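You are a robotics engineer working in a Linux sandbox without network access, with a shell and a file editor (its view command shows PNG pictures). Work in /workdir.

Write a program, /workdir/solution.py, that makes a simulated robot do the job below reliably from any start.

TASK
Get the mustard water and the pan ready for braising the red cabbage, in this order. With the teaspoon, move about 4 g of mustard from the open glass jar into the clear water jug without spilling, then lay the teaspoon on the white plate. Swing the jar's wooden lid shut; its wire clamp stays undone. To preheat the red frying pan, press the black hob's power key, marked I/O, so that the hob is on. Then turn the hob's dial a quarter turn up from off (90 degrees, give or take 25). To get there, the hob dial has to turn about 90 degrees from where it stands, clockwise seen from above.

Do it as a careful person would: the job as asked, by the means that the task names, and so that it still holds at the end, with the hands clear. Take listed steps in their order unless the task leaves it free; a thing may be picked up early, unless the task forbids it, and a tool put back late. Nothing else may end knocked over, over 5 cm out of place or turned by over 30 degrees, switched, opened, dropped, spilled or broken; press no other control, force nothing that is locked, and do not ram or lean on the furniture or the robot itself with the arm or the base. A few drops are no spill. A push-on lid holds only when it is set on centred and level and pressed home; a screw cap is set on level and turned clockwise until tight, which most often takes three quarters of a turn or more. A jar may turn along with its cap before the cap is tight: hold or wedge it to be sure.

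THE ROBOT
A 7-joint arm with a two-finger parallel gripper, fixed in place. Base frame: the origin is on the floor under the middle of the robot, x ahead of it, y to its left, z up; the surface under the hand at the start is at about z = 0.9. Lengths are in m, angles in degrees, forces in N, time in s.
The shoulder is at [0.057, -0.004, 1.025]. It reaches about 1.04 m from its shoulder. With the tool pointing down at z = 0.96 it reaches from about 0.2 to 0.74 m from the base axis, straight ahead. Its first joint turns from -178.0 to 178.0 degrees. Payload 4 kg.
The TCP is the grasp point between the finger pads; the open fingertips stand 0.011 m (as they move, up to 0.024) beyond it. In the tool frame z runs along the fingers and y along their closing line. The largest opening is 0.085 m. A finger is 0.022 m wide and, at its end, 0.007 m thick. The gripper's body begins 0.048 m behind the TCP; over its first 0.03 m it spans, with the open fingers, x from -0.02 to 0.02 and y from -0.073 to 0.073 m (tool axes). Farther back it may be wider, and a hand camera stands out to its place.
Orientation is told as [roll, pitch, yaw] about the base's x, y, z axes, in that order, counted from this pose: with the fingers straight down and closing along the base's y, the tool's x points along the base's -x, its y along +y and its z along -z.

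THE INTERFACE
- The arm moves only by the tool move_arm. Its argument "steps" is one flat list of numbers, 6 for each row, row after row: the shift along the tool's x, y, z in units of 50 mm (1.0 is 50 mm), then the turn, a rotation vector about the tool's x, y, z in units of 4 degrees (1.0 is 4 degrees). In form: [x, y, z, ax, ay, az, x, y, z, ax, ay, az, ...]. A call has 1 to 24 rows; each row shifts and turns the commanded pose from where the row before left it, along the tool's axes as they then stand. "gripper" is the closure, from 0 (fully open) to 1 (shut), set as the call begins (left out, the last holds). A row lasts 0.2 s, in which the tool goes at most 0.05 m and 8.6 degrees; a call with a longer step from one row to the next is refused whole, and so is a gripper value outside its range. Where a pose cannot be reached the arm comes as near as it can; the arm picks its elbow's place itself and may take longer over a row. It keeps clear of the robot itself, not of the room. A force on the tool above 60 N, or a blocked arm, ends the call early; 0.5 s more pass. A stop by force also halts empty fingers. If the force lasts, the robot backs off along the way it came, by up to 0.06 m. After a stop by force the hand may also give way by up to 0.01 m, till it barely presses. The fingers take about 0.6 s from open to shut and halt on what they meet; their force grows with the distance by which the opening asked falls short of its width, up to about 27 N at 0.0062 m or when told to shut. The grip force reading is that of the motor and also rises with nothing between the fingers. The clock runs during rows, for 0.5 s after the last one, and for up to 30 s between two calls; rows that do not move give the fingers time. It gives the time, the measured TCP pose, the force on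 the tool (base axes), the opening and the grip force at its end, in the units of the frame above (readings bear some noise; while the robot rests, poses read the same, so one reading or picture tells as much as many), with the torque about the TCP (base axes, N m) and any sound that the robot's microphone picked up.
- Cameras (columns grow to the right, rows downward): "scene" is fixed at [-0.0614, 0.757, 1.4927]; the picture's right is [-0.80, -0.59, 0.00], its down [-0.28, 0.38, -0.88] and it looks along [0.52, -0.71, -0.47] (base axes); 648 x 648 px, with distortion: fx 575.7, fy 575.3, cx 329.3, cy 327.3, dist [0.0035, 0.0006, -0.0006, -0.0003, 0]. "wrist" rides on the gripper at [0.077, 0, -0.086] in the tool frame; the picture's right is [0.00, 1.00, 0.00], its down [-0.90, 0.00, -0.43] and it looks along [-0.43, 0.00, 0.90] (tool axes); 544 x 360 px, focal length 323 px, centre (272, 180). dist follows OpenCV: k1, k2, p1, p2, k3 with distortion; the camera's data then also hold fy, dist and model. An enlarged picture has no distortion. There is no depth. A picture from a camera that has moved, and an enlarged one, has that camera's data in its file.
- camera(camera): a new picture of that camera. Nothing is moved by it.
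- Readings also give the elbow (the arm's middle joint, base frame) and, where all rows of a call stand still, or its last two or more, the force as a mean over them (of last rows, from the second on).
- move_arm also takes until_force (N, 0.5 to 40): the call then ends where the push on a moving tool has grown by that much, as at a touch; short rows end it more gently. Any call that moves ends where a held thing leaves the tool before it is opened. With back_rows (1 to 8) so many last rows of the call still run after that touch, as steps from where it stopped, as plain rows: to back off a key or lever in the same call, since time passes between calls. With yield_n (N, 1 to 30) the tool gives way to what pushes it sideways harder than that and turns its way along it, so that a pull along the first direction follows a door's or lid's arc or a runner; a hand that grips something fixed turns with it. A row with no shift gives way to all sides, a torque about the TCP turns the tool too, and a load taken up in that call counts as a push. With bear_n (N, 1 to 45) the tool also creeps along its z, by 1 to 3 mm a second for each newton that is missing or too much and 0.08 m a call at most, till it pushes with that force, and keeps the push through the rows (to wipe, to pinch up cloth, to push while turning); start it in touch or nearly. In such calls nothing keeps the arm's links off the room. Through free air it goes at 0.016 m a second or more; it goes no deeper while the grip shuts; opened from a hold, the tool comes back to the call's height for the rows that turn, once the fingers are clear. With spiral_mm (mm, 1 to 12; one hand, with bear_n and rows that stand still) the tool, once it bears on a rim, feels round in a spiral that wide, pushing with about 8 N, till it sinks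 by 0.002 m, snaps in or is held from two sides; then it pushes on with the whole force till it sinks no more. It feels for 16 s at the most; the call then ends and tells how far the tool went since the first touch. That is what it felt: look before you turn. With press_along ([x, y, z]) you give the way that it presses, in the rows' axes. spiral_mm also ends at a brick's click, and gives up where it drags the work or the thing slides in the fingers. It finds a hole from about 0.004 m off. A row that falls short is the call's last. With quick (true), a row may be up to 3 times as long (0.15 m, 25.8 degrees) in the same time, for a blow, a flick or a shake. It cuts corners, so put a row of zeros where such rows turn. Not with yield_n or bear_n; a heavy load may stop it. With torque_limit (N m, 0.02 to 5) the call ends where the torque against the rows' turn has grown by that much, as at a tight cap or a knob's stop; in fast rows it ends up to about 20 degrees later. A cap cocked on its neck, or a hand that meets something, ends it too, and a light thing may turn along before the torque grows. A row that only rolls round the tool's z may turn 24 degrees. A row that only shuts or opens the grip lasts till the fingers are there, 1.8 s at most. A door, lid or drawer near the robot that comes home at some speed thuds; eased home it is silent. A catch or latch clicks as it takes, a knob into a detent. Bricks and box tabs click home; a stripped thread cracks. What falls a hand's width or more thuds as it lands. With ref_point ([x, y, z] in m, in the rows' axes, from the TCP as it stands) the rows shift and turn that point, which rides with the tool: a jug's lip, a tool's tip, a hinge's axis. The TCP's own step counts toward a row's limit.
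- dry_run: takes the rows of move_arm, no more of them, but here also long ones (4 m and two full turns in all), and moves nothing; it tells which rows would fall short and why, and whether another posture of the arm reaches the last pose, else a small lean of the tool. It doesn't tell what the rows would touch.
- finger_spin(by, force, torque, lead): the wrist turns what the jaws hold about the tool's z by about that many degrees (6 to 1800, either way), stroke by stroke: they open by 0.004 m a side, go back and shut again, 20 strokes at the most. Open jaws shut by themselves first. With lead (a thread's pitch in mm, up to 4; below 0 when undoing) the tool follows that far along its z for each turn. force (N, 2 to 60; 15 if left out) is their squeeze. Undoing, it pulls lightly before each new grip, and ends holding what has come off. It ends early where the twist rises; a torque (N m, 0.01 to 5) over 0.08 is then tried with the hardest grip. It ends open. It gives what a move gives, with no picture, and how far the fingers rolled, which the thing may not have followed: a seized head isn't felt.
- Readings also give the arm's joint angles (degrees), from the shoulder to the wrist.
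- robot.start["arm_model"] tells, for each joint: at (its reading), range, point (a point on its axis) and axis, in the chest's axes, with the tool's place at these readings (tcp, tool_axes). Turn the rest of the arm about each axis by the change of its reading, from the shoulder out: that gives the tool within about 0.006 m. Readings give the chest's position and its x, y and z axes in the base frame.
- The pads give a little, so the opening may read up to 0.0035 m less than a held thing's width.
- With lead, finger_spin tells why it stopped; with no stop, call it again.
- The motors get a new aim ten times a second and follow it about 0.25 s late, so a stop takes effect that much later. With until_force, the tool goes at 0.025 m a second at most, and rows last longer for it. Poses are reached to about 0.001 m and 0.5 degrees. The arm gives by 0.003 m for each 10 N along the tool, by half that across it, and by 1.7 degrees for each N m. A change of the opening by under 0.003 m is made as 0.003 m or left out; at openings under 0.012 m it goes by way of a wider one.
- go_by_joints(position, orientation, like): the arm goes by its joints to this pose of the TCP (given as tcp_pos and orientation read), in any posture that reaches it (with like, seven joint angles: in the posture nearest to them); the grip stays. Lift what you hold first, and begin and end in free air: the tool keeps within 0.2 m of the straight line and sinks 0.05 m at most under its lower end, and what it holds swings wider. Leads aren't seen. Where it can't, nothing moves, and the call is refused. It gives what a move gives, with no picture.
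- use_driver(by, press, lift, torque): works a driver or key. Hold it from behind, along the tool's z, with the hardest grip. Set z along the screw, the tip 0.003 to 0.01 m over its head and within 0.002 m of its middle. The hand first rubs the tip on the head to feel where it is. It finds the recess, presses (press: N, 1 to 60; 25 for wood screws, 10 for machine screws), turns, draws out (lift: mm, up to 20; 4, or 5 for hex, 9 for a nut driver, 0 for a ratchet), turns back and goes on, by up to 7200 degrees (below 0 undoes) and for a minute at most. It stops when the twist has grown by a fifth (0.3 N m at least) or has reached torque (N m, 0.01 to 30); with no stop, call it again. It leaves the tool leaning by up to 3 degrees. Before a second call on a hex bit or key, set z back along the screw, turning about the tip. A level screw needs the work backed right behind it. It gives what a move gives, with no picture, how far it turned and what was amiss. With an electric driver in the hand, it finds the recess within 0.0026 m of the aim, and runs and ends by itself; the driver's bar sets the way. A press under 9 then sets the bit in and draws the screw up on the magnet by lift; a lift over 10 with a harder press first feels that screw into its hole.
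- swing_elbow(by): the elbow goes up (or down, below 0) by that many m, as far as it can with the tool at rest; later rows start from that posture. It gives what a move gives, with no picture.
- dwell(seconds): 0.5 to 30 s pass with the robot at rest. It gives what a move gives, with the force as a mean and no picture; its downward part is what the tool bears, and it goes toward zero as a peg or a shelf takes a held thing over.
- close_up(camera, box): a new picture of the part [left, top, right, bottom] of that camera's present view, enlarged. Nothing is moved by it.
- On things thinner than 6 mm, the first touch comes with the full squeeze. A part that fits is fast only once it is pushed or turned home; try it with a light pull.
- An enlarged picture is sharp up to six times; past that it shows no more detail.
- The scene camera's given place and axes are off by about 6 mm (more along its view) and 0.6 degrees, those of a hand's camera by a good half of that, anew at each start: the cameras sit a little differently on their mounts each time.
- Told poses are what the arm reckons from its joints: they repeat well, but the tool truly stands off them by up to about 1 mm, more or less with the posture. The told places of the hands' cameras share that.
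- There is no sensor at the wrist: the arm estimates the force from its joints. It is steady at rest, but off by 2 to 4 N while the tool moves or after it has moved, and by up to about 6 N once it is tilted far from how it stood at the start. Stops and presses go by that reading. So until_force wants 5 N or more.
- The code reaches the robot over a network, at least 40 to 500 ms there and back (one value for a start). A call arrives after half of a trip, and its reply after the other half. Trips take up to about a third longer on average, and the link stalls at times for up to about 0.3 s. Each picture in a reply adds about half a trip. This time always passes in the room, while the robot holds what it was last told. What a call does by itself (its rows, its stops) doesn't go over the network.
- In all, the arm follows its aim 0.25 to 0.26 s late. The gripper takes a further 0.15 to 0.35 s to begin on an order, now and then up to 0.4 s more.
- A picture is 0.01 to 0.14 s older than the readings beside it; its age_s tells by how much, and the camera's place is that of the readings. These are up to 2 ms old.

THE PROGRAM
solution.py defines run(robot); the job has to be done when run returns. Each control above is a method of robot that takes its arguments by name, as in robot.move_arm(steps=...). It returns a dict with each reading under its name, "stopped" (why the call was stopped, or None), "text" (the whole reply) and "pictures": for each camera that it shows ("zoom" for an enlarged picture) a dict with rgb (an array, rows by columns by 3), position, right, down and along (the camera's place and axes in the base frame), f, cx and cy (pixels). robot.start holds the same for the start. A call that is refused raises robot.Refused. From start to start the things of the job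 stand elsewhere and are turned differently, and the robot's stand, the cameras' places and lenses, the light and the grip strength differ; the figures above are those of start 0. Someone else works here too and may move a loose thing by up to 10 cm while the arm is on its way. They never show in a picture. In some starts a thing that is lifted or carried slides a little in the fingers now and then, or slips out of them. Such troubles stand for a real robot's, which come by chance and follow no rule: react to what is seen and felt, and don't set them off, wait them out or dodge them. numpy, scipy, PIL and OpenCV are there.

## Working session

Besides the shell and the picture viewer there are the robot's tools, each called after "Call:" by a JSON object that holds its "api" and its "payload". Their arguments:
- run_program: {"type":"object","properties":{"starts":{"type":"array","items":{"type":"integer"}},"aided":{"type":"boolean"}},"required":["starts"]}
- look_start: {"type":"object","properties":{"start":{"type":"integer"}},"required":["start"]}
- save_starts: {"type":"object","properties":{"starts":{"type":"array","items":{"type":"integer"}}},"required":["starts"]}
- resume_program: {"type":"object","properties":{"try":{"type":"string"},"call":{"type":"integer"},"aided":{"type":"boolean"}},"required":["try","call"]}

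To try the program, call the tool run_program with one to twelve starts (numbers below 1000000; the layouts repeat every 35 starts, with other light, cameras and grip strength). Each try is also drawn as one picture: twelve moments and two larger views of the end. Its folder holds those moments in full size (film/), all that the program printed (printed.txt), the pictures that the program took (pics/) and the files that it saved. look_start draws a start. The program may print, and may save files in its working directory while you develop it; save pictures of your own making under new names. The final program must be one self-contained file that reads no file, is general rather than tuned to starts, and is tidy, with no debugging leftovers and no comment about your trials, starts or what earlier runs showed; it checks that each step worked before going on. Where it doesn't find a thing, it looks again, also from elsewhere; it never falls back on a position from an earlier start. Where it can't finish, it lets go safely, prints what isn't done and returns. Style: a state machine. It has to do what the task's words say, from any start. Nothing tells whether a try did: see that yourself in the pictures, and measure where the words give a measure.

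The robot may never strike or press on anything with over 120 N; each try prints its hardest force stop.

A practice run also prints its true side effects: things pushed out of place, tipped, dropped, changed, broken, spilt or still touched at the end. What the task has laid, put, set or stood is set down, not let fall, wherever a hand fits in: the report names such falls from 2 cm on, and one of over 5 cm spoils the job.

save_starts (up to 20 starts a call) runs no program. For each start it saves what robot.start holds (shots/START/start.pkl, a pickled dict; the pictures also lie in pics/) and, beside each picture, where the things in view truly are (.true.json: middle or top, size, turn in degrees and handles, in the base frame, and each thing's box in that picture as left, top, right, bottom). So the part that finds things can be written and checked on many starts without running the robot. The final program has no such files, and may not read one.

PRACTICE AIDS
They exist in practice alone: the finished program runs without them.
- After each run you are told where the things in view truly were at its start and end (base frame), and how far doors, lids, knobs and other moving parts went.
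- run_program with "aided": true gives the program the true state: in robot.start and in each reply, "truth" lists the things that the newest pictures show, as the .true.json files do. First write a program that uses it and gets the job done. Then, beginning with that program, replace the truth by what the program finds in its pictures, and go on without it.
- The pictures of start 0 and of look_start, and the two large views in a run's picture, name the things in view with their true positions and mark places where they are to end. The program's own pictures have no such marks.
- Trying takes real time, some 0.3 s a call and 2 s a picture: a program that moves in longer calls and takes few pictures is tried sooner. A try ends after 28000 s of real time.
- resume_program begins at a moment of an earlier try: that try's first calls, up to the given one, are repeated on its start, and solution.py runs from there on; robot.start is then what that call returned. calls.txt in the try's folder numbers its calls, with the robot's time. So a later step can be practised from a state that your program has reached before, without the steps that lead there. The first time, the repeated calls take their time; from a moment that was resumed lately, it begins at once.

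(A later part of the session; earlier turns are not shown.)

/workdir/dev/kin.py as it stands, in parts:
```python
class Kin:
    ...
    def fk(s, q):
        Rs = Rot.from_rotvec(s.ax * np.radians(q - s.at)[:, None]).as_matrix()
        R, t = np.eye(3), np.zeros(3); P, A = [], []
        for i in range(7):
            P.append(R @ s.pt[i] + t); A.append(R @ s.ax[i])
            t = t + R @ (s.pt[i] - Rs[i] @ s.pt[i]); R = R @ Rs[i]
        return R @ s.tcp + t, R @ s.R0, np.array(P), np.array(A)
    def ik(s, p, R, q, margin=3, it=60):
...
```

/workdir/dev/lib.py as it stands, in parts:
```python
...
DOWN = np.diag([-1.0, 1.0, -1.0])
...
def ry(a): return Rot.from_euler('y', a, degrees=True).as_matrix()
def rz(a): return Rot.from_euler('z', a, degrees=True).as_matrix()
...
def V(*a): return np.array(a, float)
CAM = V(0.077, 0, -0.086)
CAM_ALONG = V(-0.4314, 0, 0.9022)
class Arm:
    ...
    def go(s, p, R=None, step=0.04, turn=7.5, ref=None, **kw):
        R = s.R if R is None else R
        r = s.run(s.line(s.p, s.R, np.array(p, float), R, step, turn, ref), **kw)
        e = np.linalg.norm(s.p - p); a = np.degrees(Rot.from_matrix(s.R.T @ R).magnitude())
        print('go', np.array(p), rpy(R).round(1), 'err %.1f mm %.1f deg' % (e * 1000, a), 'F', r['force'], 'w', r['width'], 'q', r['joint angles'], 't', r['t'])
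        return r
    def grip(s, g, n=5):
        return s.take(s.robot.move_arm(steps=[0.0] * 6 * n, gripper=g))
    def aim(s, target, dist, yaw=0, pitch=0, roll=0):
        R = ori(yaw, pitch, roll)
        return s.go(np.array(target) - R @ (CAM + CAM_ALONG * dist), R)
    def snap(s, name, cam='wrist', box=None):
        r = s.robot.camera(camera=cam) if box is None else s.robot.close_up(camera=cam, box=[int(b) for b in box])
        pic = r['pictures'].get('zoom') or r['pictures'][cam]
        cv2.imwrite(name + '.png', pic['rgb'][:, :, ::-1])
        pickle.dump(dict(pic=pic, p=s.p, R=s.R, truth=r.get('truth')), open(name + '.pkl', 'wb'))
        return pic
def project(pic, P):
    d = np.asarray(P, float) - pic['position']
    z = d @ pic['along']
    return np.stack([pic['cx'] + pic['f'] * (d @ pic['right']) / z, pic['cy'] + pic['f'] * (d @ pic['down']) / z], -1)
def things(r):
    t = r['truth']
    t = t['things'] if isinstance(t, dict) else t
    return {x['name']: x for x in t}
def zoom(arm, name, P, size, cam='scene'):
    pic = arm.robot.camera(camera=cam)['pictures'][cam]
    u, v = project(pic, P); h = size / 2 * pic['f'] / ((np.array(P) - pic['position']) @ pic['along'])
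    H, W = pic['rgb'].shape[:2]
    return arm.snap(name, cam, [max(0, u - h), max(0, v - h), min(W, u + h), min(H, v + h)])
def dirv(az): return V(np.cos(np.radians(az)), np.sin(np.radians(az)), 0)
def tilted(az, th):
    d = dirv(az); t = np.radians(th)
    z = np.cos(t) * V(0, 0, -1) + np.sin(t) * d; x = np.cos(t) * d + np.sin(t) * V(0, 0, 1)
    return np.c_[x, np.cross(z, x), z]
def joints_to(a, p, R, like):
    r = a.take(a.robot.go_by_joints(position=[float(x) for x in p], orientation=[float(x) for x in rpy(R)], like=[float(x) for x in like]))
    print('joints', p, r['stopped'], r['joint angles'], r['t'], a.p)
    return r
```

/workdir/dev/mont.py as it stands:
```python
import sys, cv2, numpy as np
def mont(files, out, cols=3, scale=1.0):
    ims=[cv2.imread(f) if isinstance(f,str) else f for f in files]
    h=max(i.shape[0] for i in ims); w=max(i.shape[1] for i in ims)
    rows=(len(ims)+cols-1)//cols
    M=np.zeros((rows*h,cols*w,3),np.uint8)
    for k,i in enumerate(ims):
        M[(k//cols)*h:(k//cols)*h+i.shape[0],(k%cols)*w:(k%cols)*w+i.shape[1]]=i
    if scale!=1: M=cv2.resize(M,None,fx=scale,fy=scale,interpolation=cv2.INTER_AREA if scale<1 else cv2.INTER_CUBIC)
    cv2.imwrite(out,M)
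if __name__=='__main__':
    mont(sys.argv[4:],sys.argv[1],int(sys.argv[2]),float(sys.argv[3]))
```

Call:
{"api": "resume_program", "payload": {"try": "003_start1", "call": 15, "aided": true}}

```text
start 1: the program ran to its end; ended at 173 s after 40 calls; force stops 0; side effects: teaspoon is still touched; picture: runs/006_start1/film.png
truly, at the start (base frame, m): teaspoon middle [0.329, 0.429, 0.907], turned 22.0 degrees; clip-top mustard jar middle [0.65, 0.351, 0.957], turned -76.0 degrees; water jug middle [0.32, 0.128, 0.972], turned -171.0 degrees; side plate middle [0.38, -0.205, 0.91], turned -172.0 degrees; wooden jar lid middle [0.67, 0.272, 1.022], turned to 125.0 degrees (shut 0.0, open 125.0); hob power key middle [0.587, -0.145, 0.952], slid to -0.0 (shut 0.0, open 0.002); hob dial middle [0.587, -0.335, 0.965], turned to 0.0 degrees (shut 0.0, open 235.0); heap of mustard middle [0.595, 0.294, 0.927]
truly, at the end (base frame, m): teaspoon middle [0.605, 0.334, 1.039], turned 20.0 degrees; clip-top mustard jar middle [0.65, 0.351, 0.957], turned -76.0 degrees; water jug middle [0.32, 0.128, 0.972], turned -171.0 degrees; side plate middle [0.38, -0.205, 0.91], turned -172.0 degrees; wooden jar lid middle [0.67, 0.272, 1.022], turned to 125.0 degrees (shut 0.0, open 125.0); hob power key middle [0.587, -0.145, 0.952], slid to -0.0 (shut 0.0, open 0.002); hob dial middle [0.587, -0.335, 0.965], turned to 0.0 degrees (shut 0.0, open 235.0); wire clamp lever middle [0.637, 0.401, 1.017], turned to 154.5 degrees (shut 0.0, open 155.0); wire clamp loop middle [0.634, 0.413, 1.006], turned to 235.0 degrees (shut 0.0, open 235.0); heap of mustard middle [0.595, 0.293, 0.927]; wire clamp bow middle [0.631, 0.427, 1.007], slid to -0.0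 (shut 0.0, open 0.009); little mustard dish middle [0.595, 0.293, 0.918], turned -95.0 degrees; frankfurter sausage middle [0.65, 0.247, 0.927]; hot dog bun middle [0.656, 0.24, 0.931]; burlap cloth middle [0.664, 0.329, 0.901], its own corners [[0.467, 0.436, 0.901], [0.617, 0.109, 0.901], [0.862, 0.222, 0.901], [0.715, 0.55, 0.901]], 100% lying open; silicone turner middle [0.647, -0.015, 0.908], turned 180.0 degrees
truly, parts that move: wooden jar lid turns from 0 (shut) to 125 (open) degrees: 125 at the start, 125 to 125 on the way, 125 at the end; hob power key slides from 0 (shut) to 2 (open) mm: -0 at the start, -0 to -0 on the way, -0 at the end; hob dial turns from 0 (shut) to 235 (open) degrees: 0 at the start, 0 to 0 on the way, 0 at the end; wire clamp bow slides from 0 (shut) to 9 (open) mm: -0 at the start, -0 to -0 on the way, -0 at the end; wire clamp loop turns from 0 (shut) to 235 (open) degrees: 235 at the start, 235 to 235 on the way, 235 at the end; wire clamp lever turns from 0 (shut) to 155 (open) degrees: 155 at the start, 154.5 to 155 on the way, 154.5 at the end
go [0.5587 0.3174 1.109 ] [   0.   45. -160.] err 1.6 mm 0.5 deg F [0.4, -3.0, 0.1] w 0.0084 q [49.9, 11.7, 13.2, 98.7, 20.4, 28.0, -32.1] t 27.2
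a None [([0.595, 0.293, 0.918], -92.0), ([0.65, 0.351, 0.957], -76.0)]
go [0.5838 0.3265 1.1119] [   0.   10. -160.] err 0.8 mm 0.5 deg F [-0.2, -1.2, 0.9] w 0.0084 q [36.6, 37.0, 8.8, 42.8, -3.2, 90.3, -10.4] t 29.1
b None [([0.595, 0.293, 0.918], -92.0), ([0.65, 0.351, 0.957], -76.0)]
go [0.5838 0.3265 1.0779] [   0.   10. -160.] err 0.9 mm 0.2 deg F [0.2, -0.5, 1.9] w 0.0084 q [36.5, 36.4, 8.4, 50.3, -3.3, 83.7, -10.2] t 30.9
c None [([0.595, 0.293, 0.918], -92.0), ([0.65, 0.351, 0.957], -76.0)]
c2 None [([0.595, 0.293, 0.918], -92.0), ([0.65, 0.351, 0.957], -76.0)]
go [0.5838 0.3265 1.0699] [   0.   10. -160.] err 0.3 mm 0.5 deg F [-0.1, -0.5, 0.6] w 0.0084 q [36.5, 36.9, 8.3, 50.6, -3.3, 83.4, -10.2] t 35.9
d None [([0.595, 0.293, 0.918], -93.0), ([0.65, 0.351, 0.957], -76.0)]
d2 None [([0.595, 0.293, 0.918], -93.0), ([0.65, 0.351, 0.957], -76.0)]
go [0.5657 0.3199 1.0616] [   0.   30. -160.] err 0.3 mm 0.3 deg F [1.5, -1.7, -0.6] w 0.0084 q [43.8, 20.3, 10.7, 86.5, 4.9, 44.3, -17.1] t 43.2
e None [([0.595, 0.293, 0.918], -95.0), ([0.65, 0.351, 0.957], -76.0)]
go [0.5587 0.3174 1.059 ] [   0.   45. -160.] err 1.0 mm 0.3 deg F [0.7, -3.0, 0.4] w 0.0084 q [56.4, 14.8, 21.7, 105.5, 21.7, 18.3, -35.3] t 45.2
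f None [([0.595, 0.293, 0.918], -95.0), ([0.65, 0.351, 0.957], -76.0)]
0 None [([0.595, 0.293, 0.918], -95.0), ([0.65, 0.351, 0.957], -76.0)]
1 None [([0.595, 0.293, 0.918], -95.0), ([0.65, 0.351, 0.957], -76.0)]
2 None [([0.595, 0.293, 0.918], -95.0), ([0.65, 0.351, 0.957], -76.0)]
3 None [([0.595, 0.293, 0.918], -95.0), ([0.65, 0.351, 0.957], -76.0)]
4 None [([0.595, 0.293, 0.918], -95.0), ([0.65, 0.351, 0.957], -76.0)]
5 None [([0.595, 0.293, 0.918], -95.0), ([0.65, 0.351, 0.957], -76.0)]
6 None [([0.595, 0.293, 0.918], -95.0), ([0.65, 0.351, 0.957], -76.0)]
7 None [([0.595, 0.293, 0.918], -95.0), ([0.65, 0.351, 0.957], -76.0)]
```

```bash
cd /workdir; R=runs/006_start1; python3 dev/mont.py view/a.png 5 0.6 $R/{s1,s2,s3,w2,w3}.png
cat > dev/e6.py <<'E'
def run(robot):
    a = Arm(robot); K = Kin(robot.start)
    T = things(robot.start)
    piv = V(*T['wooden jar lid']['pivot']); ax = V(*T['wooden jar lid']['axis']); ax /= np.linalg.norm(ax)
    inw = np.cross(V(0, 0, 1), ax); up = V(0, 0, 1)
    az = np.degrees(np.arctan2(ax[1], ax[0]))
    R = tilted(az, 45)
    tip = V(0, 0, 0.018)
    def state(n):
        r = robot.camera(camera='scene'); T = things(r)
        print(n, T['wooden jar lid']['now'], [(T[k]['centre'],T[k].get('yaw')) for k in ('little mustard dish','clip-top mustard jar') if k in T])
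    def at(ang, u, w):
        c, s = np.cos(np.radians(ang)), np.sin(np.radians(ang))
        return piv + (u * c - w * s) * inw + (u * s + w * c) * up
    a.grip(1.0)
    P = piv - 0.09 * inw + 0.03 * up
    p = P + 0.1 * up - R @ tip
    q, e = K.ik(p, R, [30, 30, 0, 90, 0, 60, 0])
    joints_to(a, p, R, q)
    a.go(P - R @ tip, R)
    zoom(a, 's0', piv + 0.03 * up, 0.25)
    for k, ang in enumerate((115, 100, 85, 70, 55, 40, 25, 10)):
        r = a.go(at(ang, 0.055, 0.038) - R @ tip, R, step=0.004)
        state(ang); print([l for l in r['text'].split('\n') if 'sound' in l or 'heard' in l])
        if k in (1, 3, 5, 7): zoom(a, 's%d' % ang, piv + 0.03 * up, 0.25)
    r = a.go(at(0, 0.045, 0.03) - R @ tip, R, step=0.004, until_force=6); print(r['text'])
    state('pressed')
    a.go(a.p + V(0, 0, 0.08), R)
    zoom(a, 's9', piv + 0.03 * up, 0.25)
    a.snap('w9')
    state('end')
    key = V(*T['hob power key']['handles'][0]); dial = V(*T['hob dial']['pivot'])
    R = tilted(0, 0)
    a.go(key + V(0, 0, 0.15), R)
    a.go(key + V(0, 0, 0.04), R)
    r = a.go(key + V(0, 0, 0.015), R, step=0.003, until_force=6); print(r['text'])
    r = a.go(key + V(0, 0, 0.10), R); print(r['text'])
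    a.grip(0)
    a.aim(key + V(0, -0.09, 0), 0.22, 180)
    a.snap('w10'); state('key')
    a.go(dial + V(0, 0, 0.08), R)
    a.grip(0.4)
    a.go(dial + V(0, 0, 0.03), R)
    zoom(a, 's11', dial + 0.03 * up, 0.15)
    r = a.grip(1); print(r['width'])
    r = a.go(a.p, rz(-90) @ R); print(r['text'])
    a.grip(0.4)
    a.go(a.p + V(0, 0, 0.1))
    a.grip(0)
    a.aim(key + V(0, -0.09, 0), 0.22, 180)
    a.snap('w12'); state('dial')
E
cat dev/lib.py dev/kin.py dev/e6.py > solution.py
```

```text
(no output)
```

View /workdir/view/a.png

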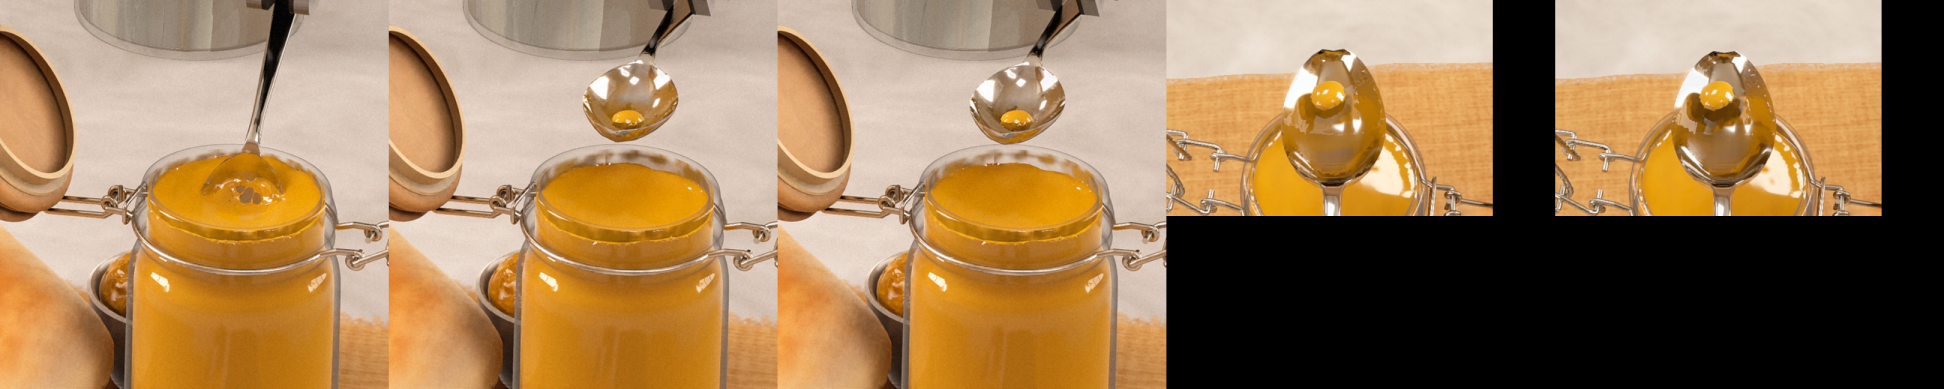

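Call:
{"api": "run_program", "payload": {"starts": [2], "aided": true}}

```text
start 2: the program ran to its end; ended at 62 s after 57 calls; force stops 0; side effects: none; picture: runs/007_start2/film.png
truly, at the start (base frame, m): teaspoon middle [0.296, 0.474, 0.907], turned -48.0 degrees; clip-top mustard jar middle [0.65, 0.351, 0.957], turned -76.0 degrees; water jug middle [0.316, 0.108, 0.972], turned -161.0 degrees; side plate middle [0.348, -0.113, 0.91], turned -91.0 degrees; wooden jar lid middle [0.67, 0.272, 1.022], turned to 125.0 degrees (shut 0.0, open 125.0); hob power key middle [0.587, -0.145, 0.952], slid to -0.0 (shut 0.0, open 0.002); hob dial middle [0.587, -0.335, 0.965], turned to 0.0 degrees (shut 0.0, open 235.0); silicone turner middle [0.647, -0.015, 0.908], turned 180.0 degrees; heap of mustard middle [0.595, 0.294, 0.927]
truly, at the end (base frame, m): teaspoon middle [0.296, 0.474, 0.907], turned -48.0 degrees; clip-top mustard jar middle [0.646, 0.367, 0.957], turned -76.0 degrees; water jug middle [0.316, 0.108, 0.972], turned -161.0 degrees; side plate middle [0.348, -0.113, 0.91], turned -91.0 degrees; wooden jar lid middle [0.646, 0.366, 1.022], turned to -0.0 degrees (shut 0.0, open 125.0); hob power key middle [0.587, -0.145, 0.952], slid to -0.0 (shut 0.0, open 0.002); hob dial middle [0.587, -0.335, 0.965], turned to 90.3 degrees (shut 0.0, open 235.0); glass hob middle [0.735, -0.25, 0.926], turned -90.0 degrees; red frying pan middle [0.746, -0.339, 0.995], turned -108.0 degrees; silicone turner middle [0.647, -0.015, 0.908], turned 180.0 degrees; red cabbage shred middle [0.913, -0.009, 0.954], turned -123.0 degrees; red cabbage shred middle [0.917, -0.01, 0.947], turned 32.0 degrees; red cabbage shred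 middle [0.904, 0.01, 0.945], turned 176.0 degrees; red cabbage shred middle [0.891, 0.038, 0.954], turned 126.0 degrees; red cabbage shred middle [0.928, -0.009, 0.953], turned 112.0 degrees; red cabbage shred middle [0.901, 0.027, 0.938], turned 108.0 degrees
truly, parts that move: wooden jar lid turns from 0 (shut) to 125 (open) degrees: 125 at the start, -0 to 125 on the way, -0 at the end; hob power key slides from 0 (shut) to 2 (open) mm: -0 at the start, -0 to 0.9 on the way, -0 at the end; hob dial turns from 0 (shut) to 235 (open) degrees: 0 at the start, 0 to 90.3 on the way, 90.3 at the end; wire clamp lever turns from 0 (shut) to 155 (open) degrees: 155 at the start, 153.4 to 155 on the way, 153.4 at the end; wire clamp loop turns from 0 (shut) to 235 (open) degrees: 235 at the start, 235 to 235 on the way, 235 at the end; wire clamp bow slides from 0 (shut) to 9 (open) mm: -0 at the start, -0 to -0 on the way, -0 at the end
874, -0.1446, 0.9767]
orientation: [0.0, -0.3, 179.9]
force: [1.9, -1.8, 4.4]
ft_torque: [0.13, 0.23, -0.09]
width: 0.0
grasp_force: 14.7
joint angles: [-4.5, 36.1, 20.5, 69.9, -12.1, 76.3, 24.1]
elbow: [0.3091, -0.0251, 1.3632]
joints allow a turn about the tool's z of: [230.0, -190.0]
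chest position: [-0.0002, -0.0, 1.0249]
chest axes: [[1.0, 0.0, 0.0], [0.0, 1.0, 0.0], [0.0, 0.0, 1.0]]
heard: click
stopped in row 8: the force on the tool changed by as much as was asked; the commanded pose now lies on the row's line, as far along as the tool got
go [ 0.587 -0.145  1.053] [  0.   0. 180.] err 0.4 mm 0.5 deg F [1.6, -0.9, -0.8] w 0.0 q [-5.1, 33.5, 20.6, 60.1, -11.0, 87.7, 22.8] t 39.4
t: 39.4
tcp_pos: [0.5867, -0.145, 1.0533]
orientation: [0.4, 0.3, 179.9]
force: [1.6, -0.9, -0.8]
ft_torque: [-0.04, 0.26, 0.04]
width: 0.0
grasp_force: 17.7
joint angles: [-5.1, 33.5, 20.6, 60.1, -11.0, 87.7, 22.8]
elbow: [0.2929, -0.027, 1.374]
joints allow a turn about the tool's z of: [220.0, -170.0]
chest position: [-0.0002, -0.0, 1.0249]
chest axes: [[1.0, 0.0, 0.0], [0.0, 1.0, 0.0], [0.0, 0.0, 1.0]]
go [ 0.6049 -0.235   1.0655] [  0.   0. 180.] err 0.4 mm 0.2 deg F [0.9, -0.8, 0.0] w 0.0848 q [-16.5, 42.0, 19.8, 42.3, -13.4, 97.2, 29.9] t 43.0
key -0.0 [([0.646, 0.367, 0.957], -76.0)]
go [ 0.587 -0.335  1.033] [  0.   0. 180.] err 0.8 mm 0.2 deg F [0.6, 0.8, 2.1] w 0.0848 q [-27.1, 48.1, 18.9, 35.8, -14.2, 97.4, 38.2] t 44.5
go [ 0.587 -0.335  0.983] [  0.   0. 180.] err 0.6 mm 0.1 deg F [-0.3, -3.9, 0.3] w 0.0508 q [-25.8, 47.8, 18.6, 46.1, -13.6, 87.7, 39.2] t 47.9
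0.0336
go [ 0.5866 -0.3344  0.9825] [ 0.  0. 90.] err 1.1 mm 0.2 deg F [-2.3, 1.4, 1.5] w 0.0336 q [-19.7, 49.5, 36.1, 46.6, -26.5, 89.9, -45.1] t 53.4
t: 53.4
tcp_pos: [0.5873, -0.3336, 0.9825]
orientation: [0.1, 0.1, 89.8]
force: [-2.3, 1.4, 1.5]
ft_torque: [0.24, -0.16, -0.08]
width: 0.0336
grasp_force: 24.0
joint angles: [-19.7, 49.5, 36.1, 46.6, -26.5, 89.9, -45.1]
elbow: [0.361, -0.1148, 1.2951]
joints allow a turn about the tool's z of: [140.0, -240.0]
chest position: [-0.0002, 0.0001, 1.0249]
chest axes: [[1.0, 0.0, 0.0], [0.0, 1.0, -0.0001], [0.0, 0.0001, 1.0]]
go [ 0.5866 -0.3346  1.0826] [ 0.1  0.1 89.8] err 0.8 mm 0.1 deg F [1.2, -1.6, -0.1] w 0.0512 q [-26.3, 51.4, 34.5, 20.9, -28.0, 110.6, -51.3] t 56.6
go [ 0.6049 -0.235   1.0655] [  0.   0. 180.] err 0.6 mm 0.2 deg F [0.3, -3.0, -0.4] w 0.0852 q [-15.0, 42.2, 23.7, 42.3, -15.6, 97.6, 31.0] t 62.0
dial -0.0 [([0.646, 0.367, 0.957], -76.0)]
```

```bash
cd /workdir; R=runs/007_start2; head -42 $R/printed.txt | cut -c1-200; python3 dev/mont.py view/a.png 4 0.7 $R/{s0,s100,s70,s40,s10,s9,s11}.png;  python3 dev/mont.py view/b.png 3 1 $R/{w9,w10,w12}.png
```

```text
joints [0.6701 0.2207 1.1437] None [28.9, 17.0, 8.9, 85.0, 4.2, 33.4, -9.6] 10.6 [0.6704 0.2207 1.1438]
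go [0.6701 0.2207 1.0437] [   0.    45.  -165.5] err 1.4 mm 0.2 deg F [-0.3, 0.6, -3.3] w 0.0 q [29.7, 21.6, 10.1, 97.9, 5.5, 16.0, -12.1] t 11.8
go [0.6621 0.252  1.0475] [   0.    45.  -165.5] err 0.9 mm 0.4 deg F [-0.5, 0.5, -0.9] w 0.0 q [36.8, 22.5, 14.4, 95.8, 7.5, 18.5, -17.4] t 14.6
115 123.2 [([0.594, 0.295, 0.918], 34.0), ([0.646, 0.367, 0.957], -76.0)]
[]
go [0.6594 0.2623 1.0613] [   0.    45.  -165.5] err 0.8 mm 0.2 deg F [0.7, -1.7, -0.6] w 0.0 q [39.4, 22.0, 15.9, 94.0, 8.5, 20.8, -19.1] t 16.3
100 111.4 [([0.591, 0.296, 0.918], -158.0), ([0.646, 0.367, 0.957], -76.0)]
[]
go [0.6559 0.2758 1.0718] [   0.    45.  -165.5] err 1.0 mm 0.3 deg F [0.6, -3.0, -0.9] w 0.0 q [42.2, 21.7, 17.3, 92.4, 9.6, 23.2, -21.3] t 18.4
85 97.6 [([0.591, 0.294, 0.918], -114.0), ([0.646, 0.367, 0.957], -76.0)]
[]
go [0.6519 0.2915 1.0784] [   0.    45.  -165.5] err 0.6 mm 0.3 deg F [0.3, 0.0, -1.0] w 0.0 q [44.1, 22.0, 17.9, 90.7, 9.9, 24.8, -23.1] t 20.1
70 84.2 [([0.592, 0.291, 0.918], -25.0), ([0.646, 0.367, 0.957], -76.0)]
[]
go [0.6476 0.3082 1.0806] [   0.    45.  -165.5] err 1.2 mm 0.2 deg F [0.6, 0.5, -0.6] w 0.0 q [47.8, 22.9, 19.9, 89.4, 11.7, 26.3, -26.3] t 22.2
55 67.4 [([0.593, 0.291, 0.918], 15.0), ([0.646, 0.367, 0.957], -76.0)]
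[]
go [0.6433 0.325  1.0782] [   0.    45.  -165.5] err 0.5 mm 0.3 deg F [-0.2, -0.3, -1.0] w 0.0 q [50.2, 23.7, 21.0, 88.8, 12.4, 26.2, -28.8] t 24.0
40 51.6 [([0.593, 0.294, 0.918], 113.0), ([0.646, 0.367, 0.957], -76.0)]
[]
go [0.6392 0.3405 1.0714] [   0.    45.  -165.5] err 1.0 mm 0.4 deg F [2.1, -1.3, -1.6] w 0.0 q [52.5, 24.8, 22.2, 88.6, 13.3, 25.9, -31.2] t 26.0
25 -0.0 [([0.591, 0.293, 0.918], 164.0), ([0.646, 0.367, 0.957], -76.0)]
['heard: thud']
go [0.6358 0.3539 1.0607] [   0.    45.  -165.5] err 0.7 mm 0.4 deg F [0.1, 0.4, 0.1] w 0.0 q [54.9, 26.5, 23.4, 88.1, 14.1, 26.1, -33.4] t 27.8
10 -0.0 [([0.59, 0.291, 0.918], -100.0), ([0.646, 0.367, 0.957], -76.0)]
[]
STOPPED stopped in row 5: the force on the tool changed by as much as was asked; the commanded pose now lies on the row's line, as far along as the tool got
go [0.6364 0.3514 1.0437] [   0.    45.  -165.5] err 10.6 mm 0.2 deg F [-0.2, -0.5, 1.5] w 0.0 q [54.9, 26.8, 23.7, 89.2, 14.3, 24.4, -33.9] t 29.8
t: 29.8
tcp_pos: [0.6363, 0.3526, 1.0543]
orientation: [0.2, 45.2, -165.4]
force: [-0.2, -0.5, 1.5]
ft_torque: [-0.02, 0.14, 0.06]
width: 0.0
grasp_force: 14.5
joint angles: [54.9, 26.8, 23.7, 89.2, 14.3, 24.4, -33.9]
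elbow: [0.1751, 0.1541, 1.399]
joints allow a turn about the tool's z of: [200.0, -240.0]
chest position: [-0.0002, -0.0, 1.0249]
chest axes: [[1.0, 0.0, 0.0], [0.0, 1.0, 0.0], [0.0, 0.0, 1.0]]
stopped in row 5: the force on the tool changed by as much as was asked; the commanded pose now lies on the row's line, as far along as the tool got
pressed -0.0 [([0.592, 0.289, 0.918], -42.0), ([0.646, 0.367, 0.957], -76.0)]
```

View /workdir/view/a.png

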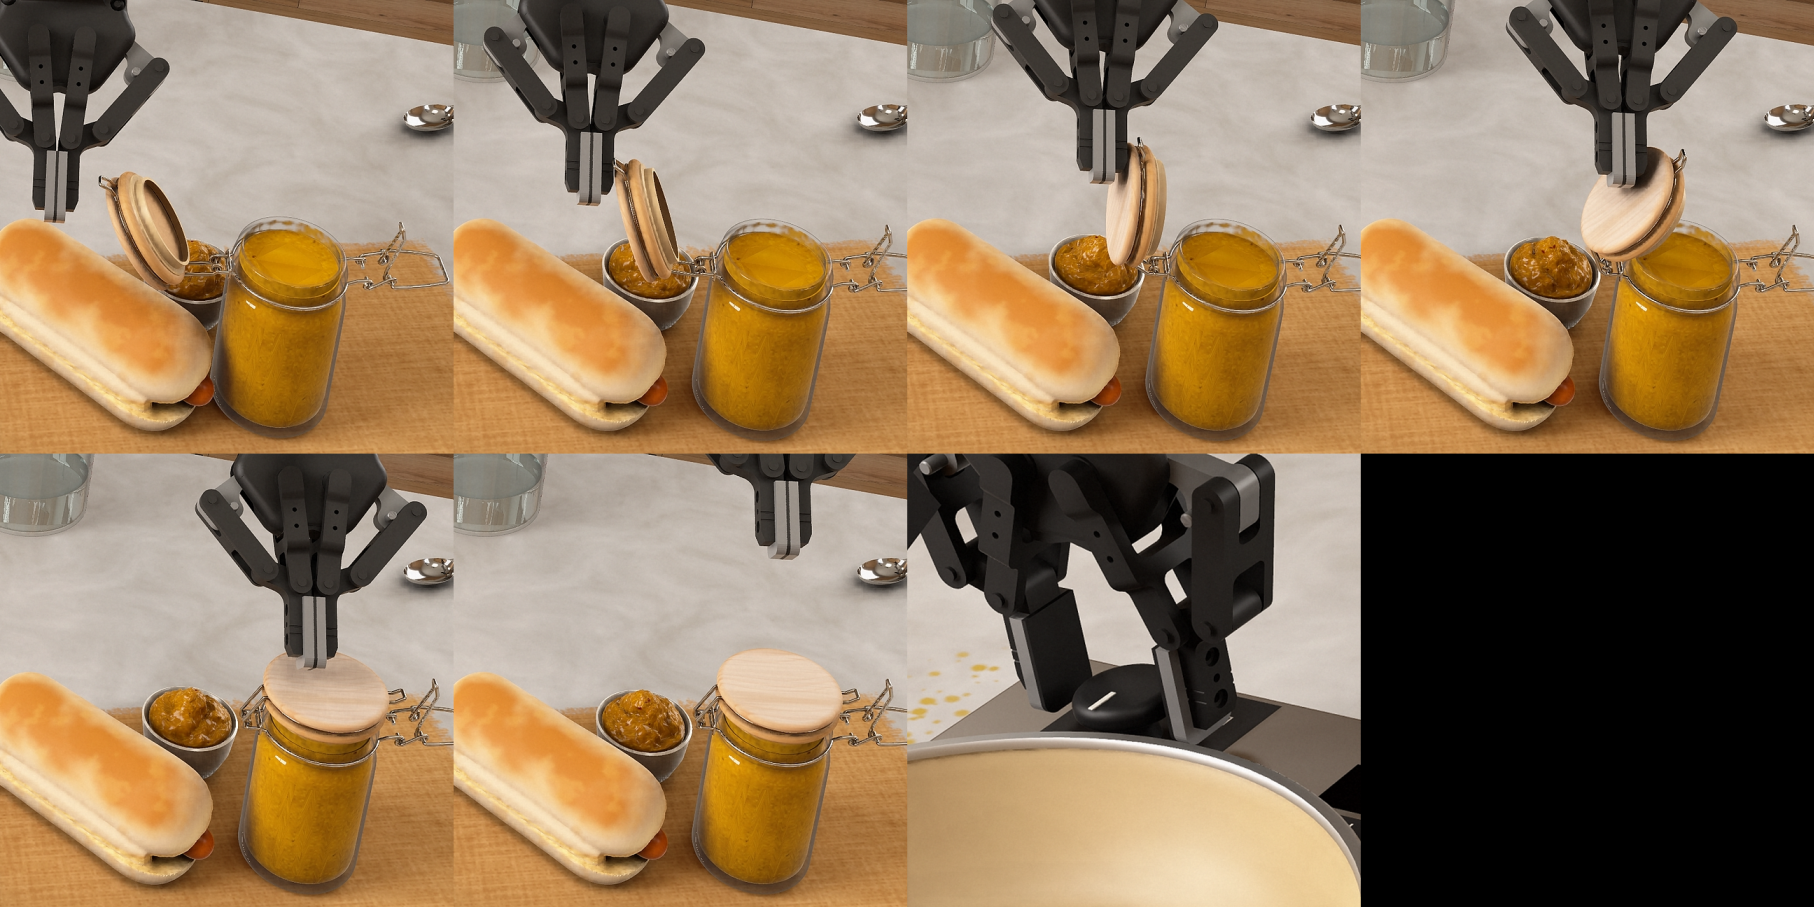

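View /workdir/view/b.png

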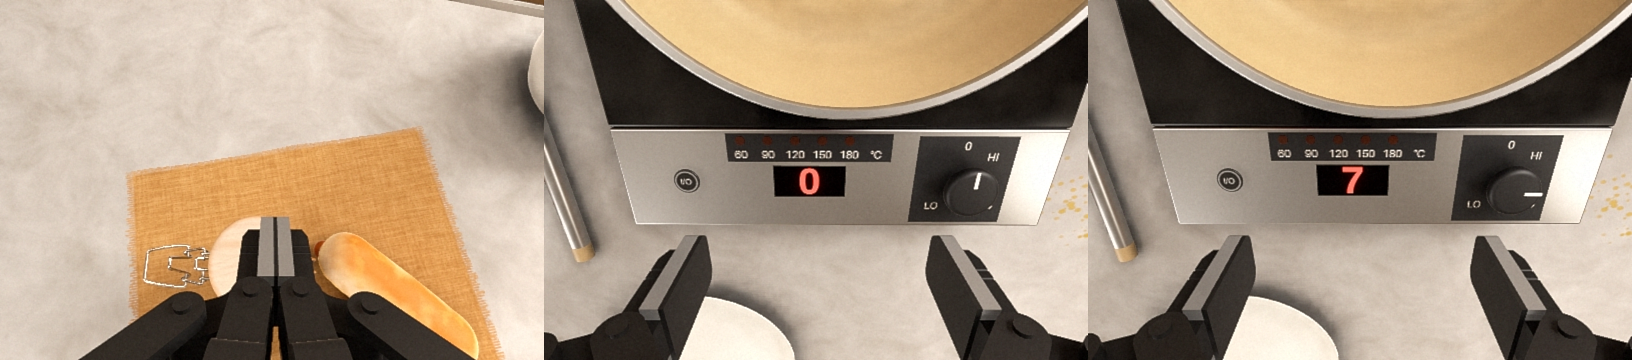

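```bash
cd /workdir; cat >> dev/lib.py <<'E'
SH = V(0.06, 0, 1.0247); L1, L2, L3 = 0.4207, 0.3144, 0.3095
def posture(p, R):
    w = p - L3 * R[:, 2] - SH
    D = np.linalg.norm(w)
    q1 = np.degrees(np.arctan2(w[1], w[0]))
    q4 = np.arccos(np.clip((D * D - L1 * L1 - L2 * L2) / (2 * L1 * L2), -1, 1))
    q2 = np.arctan2(np.hypot(w[0], w[1]), w[2]) - np.arctan2(L2 * np.sin(q4), L1 + L2 * np.cos(q4))
    M = (rz(q1) @ ry(np.degrees(q2 + q4))).T @ R @ rz(180)
    a, b, c = Rot.from_matrix(M).as_euler('ZYZ', degrees=True)
    return np.array([q1, np.degrees(q2), 0, np.degrees(q4), -a, b, c]), D
def viewpose(target, dist, az, tilt):
    R = tilted(az, tilt)
    return np.array(target) - R @ (CAM + CAM_ALONG * dist), R
E
cat > /tmp/t.py <<'E'
exec(open('dev/lib.py').read()); exec(open('dev/kin.py').read())
st=pickle.load(open('shots/0/start.pkl','rb')); K=Kin(st)
for p,R in ((V(.5,.2,1.1),tilted(20,30)),(V(.4,.4,1.0),tilted(-20,58)),(V(.4,-.2,1.2),tilted(70,20)),(V(.3796,-.2593,1.1988),DOWN)):
    q,D=posture(p,R); pp,RR,_,_=K.fk(q); print(q,D,pp-p,np.degrees(Rot.from_matrix(RR.T@R).as_rotvec()))
for s in range(20):
    st=pickle.load(open(f'shots/{s}/start.pkl','rb')); w=st['pictures']['wrist']
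    R=Rot.from_euler('xyz',st['orientation'],degrees=True).as_matrix()@DOWN
    print(s,R.T@(w['position']-st['tcp_pos']),R.T@w['along'],R.T@w['right'],w['f'],w['cx'],w['cy'],st['width'],st['joint angles'])
E
python3 /tmp/t.py
```

```text
[ 26.531    3.3174   0.     100.7953   4.524   46.1379   8.8003] 0.4756973852331875 [-0.0006  0.0011  0.0001] [ 0.0063  0.007  17.5903]
[ 79.208   37.0125   0.      91.6978  59.2329  76.9671 127.7557] 0.5176852135157961 [-0.0012 -0.     -0.0002] [   0.0107   -0.0186 -104.4909]
[ -44.5893   16.3531    0.       62.1891  -19.2077  109.0352 -109.4826] 0.6318674337670208 [0.0007 0.0009 0.0002] [  0.0011   0.0002 141.0216]
[-39.0533  14.6841   0.      61.2068  -0.     104.1091 140.9467] 0.6350193776570918 [0.0007 0.001  0.0001] [ -0.0013  -0.0062 -78.12  ]
0 [ 0.0758  0.0005 -0.0862] [-0.4314  0.0005  0.9022] [0.0023 1.     0.0005] 323.4 272.0 180.0 0.0853 [-33.6, 14.5, 8.3, 61.5, -2.1, 104.1, -138.9]
1 [ 0.0777 -0.0005 -0.0861] [-0.4318  0.0016  0.9019] [-0.0005  1.     -0.0019] 323.4 272.0 180.0 0.0853 [30.0, 5.1, 0.0, 60.2, 0.0, 114.7, 150.0]
2 [ 0.0771 -0.0004 -0.0863] [-0.4295 -0.0006  0.9031] [0.0005 1.     0.0009] 323.4 272.0 180.0 0.0852 [121.2, -22.4, 74.7, 71.1, 23.6, 113.1, 142.1]
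3 [ 0.0772 -0.0001 -0.0862] [-0.4307  0.0007  0.9025] [ 0.0001  1.     -0.0007] 323.4 272.0 180.0 0.0851 [5.1, 0.8, 18.3, 77.7, -0.3, 101.5, -166.9]
4 [ 0.0772 -0.0006 -0.0861] [-0.4312 -0.0015  0.9022] [-0.0006  1.      0.0014] 323.4 272.0 180.0 0.0852 [2.0, 0.9, 17.0, 77.7, -0.3, 101.5, -164.9]
5 [ 0.077   0.0005 -0.086 ] [-0.4282  0.0008  0.9038] [ 0.     1.    -0.001] 323.4 272.0 180.0 0.0853 [8.0, 5.0, -18.0, 62.0, 1.7, 113.4, 154.6]
6 [ 0.0759  0.0002 -0.0862] [-0.4318 -0.0004  0.9019] [0.0003 1.     0.0006] 323.4 272.0 180.0 0.0853 [-1.2, 1.0, 19.8, 77.6, -0.4, 101.4, -159.2]
7 [ 0.0772 -0.0006 -0.0863] [-0.4293  0.0003  0.9032] [-0.0009  1.     -0.0008] 323.4 272.0 180.0 0.0852 [105.4, -29.5, 67.5, 78.9, 29.1, 110.7, 150.2]
8 [ 0.0775 -0.0002 -0.0862] [-0.4289 -0.0002  0.9033] [0.0003 1.     0.0004] 323.4 272.0 180.0 0.0853 [-60.8, 13.0, -86.1, 75.8, 13.3, 102.9, 157.8]
9 [ 0.0769  0.0006 -0.0864] [-0.4295  0.0005  0.9031] [0.0011 1.     0.    ] 323.4 272.0 180.0 0.0851 [45.9, 9.5, 4.2, 68.0, -0.7, 102.6, 138.0]
10 [ 0.076   0.0007 -0.0864] [-0.4297  0.0006  0.9031] [-0.0002  1.     -0.0008] 323.4 272.0 180.0 0.0852 [111.6, -8.2, 84.0, 78.8, 8.3, 101.9, 154.2]
11 [ 0.0771  0.0011 -0.0865] [-0.4292  0.0011  0.9032] [ 0.0017  1.     -0.0005] 323.4 272.0 180.0 0.0851 [45.1, 6.2, 0.4, 59.1, 0.0, 114.7, 135.2]
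12 [ 0.0776 -0.0002 -0.086 ] [-0.4303  0.      0.9027] [-0.0001  1.      0.    ] 323.4 272.0 180.0 0.0851 [3.2, 2.6, 25.4, 68.5, -1.2, 109.2, -158.2]
13 [ 0.0765 -0.0008 -0.0862] [-0.4306  0.0011  0.9026] [ 0.0006  1.     -0.0009] 323.4 272.0 180.0 0.0852 [66.7, 6.5, 0.3, 66.6, 0.0, 106.9, 113.6]
14 [ 0.0769 -0.0008 -0.0863] [-0.4299  0.0006  0.9028] [ 0.0009  1.     -0.0003] 323.4 272.0 180.0 0.0852 [-5.9, 2.4, 28.8, 72.0, -1.2, 105.9, -145.6]
15 [ 0.0759 -0.0001 -0.086 ] [-0.4291  0.0004  0.9033] [ 0.0001  1.     -0.0003] 323.4 272.0 180.0 0.0852 [-28.1, 3.9, 14.6, 67.9, -1.0, 108.4, -137.5]
16 [ 0.0769 -0.0006 -0.0862] [-0.4308 -0.0007  0.9025] [0.0009 1.     0.0012] 323.4 272.0 180.0 0.0851 [2.8, 1.0, 28.8, 77.5, -0.5, 101.5, -154.1]
17 [ 0.0773 -0.0004 -0.0862] [-0.4312  0.001   0.9022] [-0.0005  1.     -0.0014] 323.4 272.0 180.0 0.0853 [8.7, 1.7, 27.0, 72.4, -0.9, 106.1, -161.8]
18 [ 0.0767 -0.0008 -0.0863] [-0.4313  0.0016  0.9022] [ 0.      1.     -0.0017] 323.4 272.0 180.0 0.0853 [61.2, 4.8, 0.2, 73.4, 0.1, 101.8, 119.1]
19 [ 0.0774  0.     -0.0862] [-0.4295  0.0009  0.9031] [ 0.0002  1.     -0.0008] 323.4 272.0 180.0 0.0851 [116.3, -32.9, 64.3, 78.9, 32.2, 113.1, 137.7]
```

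```bash
cd /workdir; sed -i 's/np.degrees(q4), -a, b, c\]/np.degrees(q4), -a, b, -c]/' dev/lib.py; python3 /tmp/t.py | head -4
cat > dev/e7.py <<'E'
def run(robot):
    a = Arm(robot)
    T = things(robot.start)
    first = True
    for k, az in enumerate((55, 20, -15, -50)):
        R = tilted(az, 35)
        p = SH * V(1, 1, 0) + 0.45 * dirv(az) + V(0, 0, 1.45) - R @ CAM
        if first:
            rows = a.rows([(p, R)])
            r = robot.dry_run(steps=[float(x) for x in np.concatenate(rows)]); print(r)
            joints_to(a, p, R, posture(p, R)[0]); first = False
        else: a.go(p, R)
        a.snap('look%d' % k)
    def view(name, P, dist, tilt=25.5, zoomsize=None):
        P = np.array(P); az = np.degrees(np.arctan2(P[1], P[0] - 0.06))
        p, R = viewpose(P, dist, az, tilt)
        while posture(p, R)[1] > 0.715:
            tilt += 2; p, R = viewpose(P, dist, az, tilt)
        a.go(p, R); print(name, tilt, posture(p, R)[0])
        pic = a.snap(name)
        if zoomsize:
            u, v = project(pic, P); h = zoomsize / 2 * pic['f'] / dist
            a.snap(name + '_z', 'wrist', [u - 1.511 * h, v - h, u + 1.511 * h, v + h])
    view('plate', T['side plate']['centre'], 0.36)
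    k, d = V(*T['hob power key']['centre']), V(*T['hob dial']['centre'])
    view('hob', (k + d) / 2, 0.28)
    view('jug', V(*T['water jug']['centre'][:2], 0.94), 0.36)
    view('jar', V(*T['clip-top mustard jar']['centre'][:2], 1.01), 0.24, zoomsize=0.1)
    view('spoon', T['teaspoon']['centre'], 0.35, zoomsize=0.17)
E
cat dev/lib.py dev/e7.py > solution.py
```

```text
[ 26.531    3.3174   0.     100.7953   4.524   46.1379  -8.8003] 0.4756973852331875 [-0.0006  0.0011  0.0001] [ 0.0073  0.0059 -0.0102]
[  79.208    37.0125    0.       91.6978   59.2329   76.9671 -127.7557] 0.5176852135157961 [-0.0012 -0.0001 -0.0002] [ 0.0184 -0.0026 -0.0023]
[-44.5893  16.3531   0.      62.1891 -19.2077 109.0352 109.4826] 0.6318674337670208 [0.0008 0.0009 0.0002] [ 0.0004 -0.0008 -0.0131]
[ -39.0533   14.6841    0.       61.2068   -0.      104.1091 -140.9467] 0.6350193776570918 [0.0007 0.001  0.0001] [ 0.0027 -0.0052 -0.0133]
```

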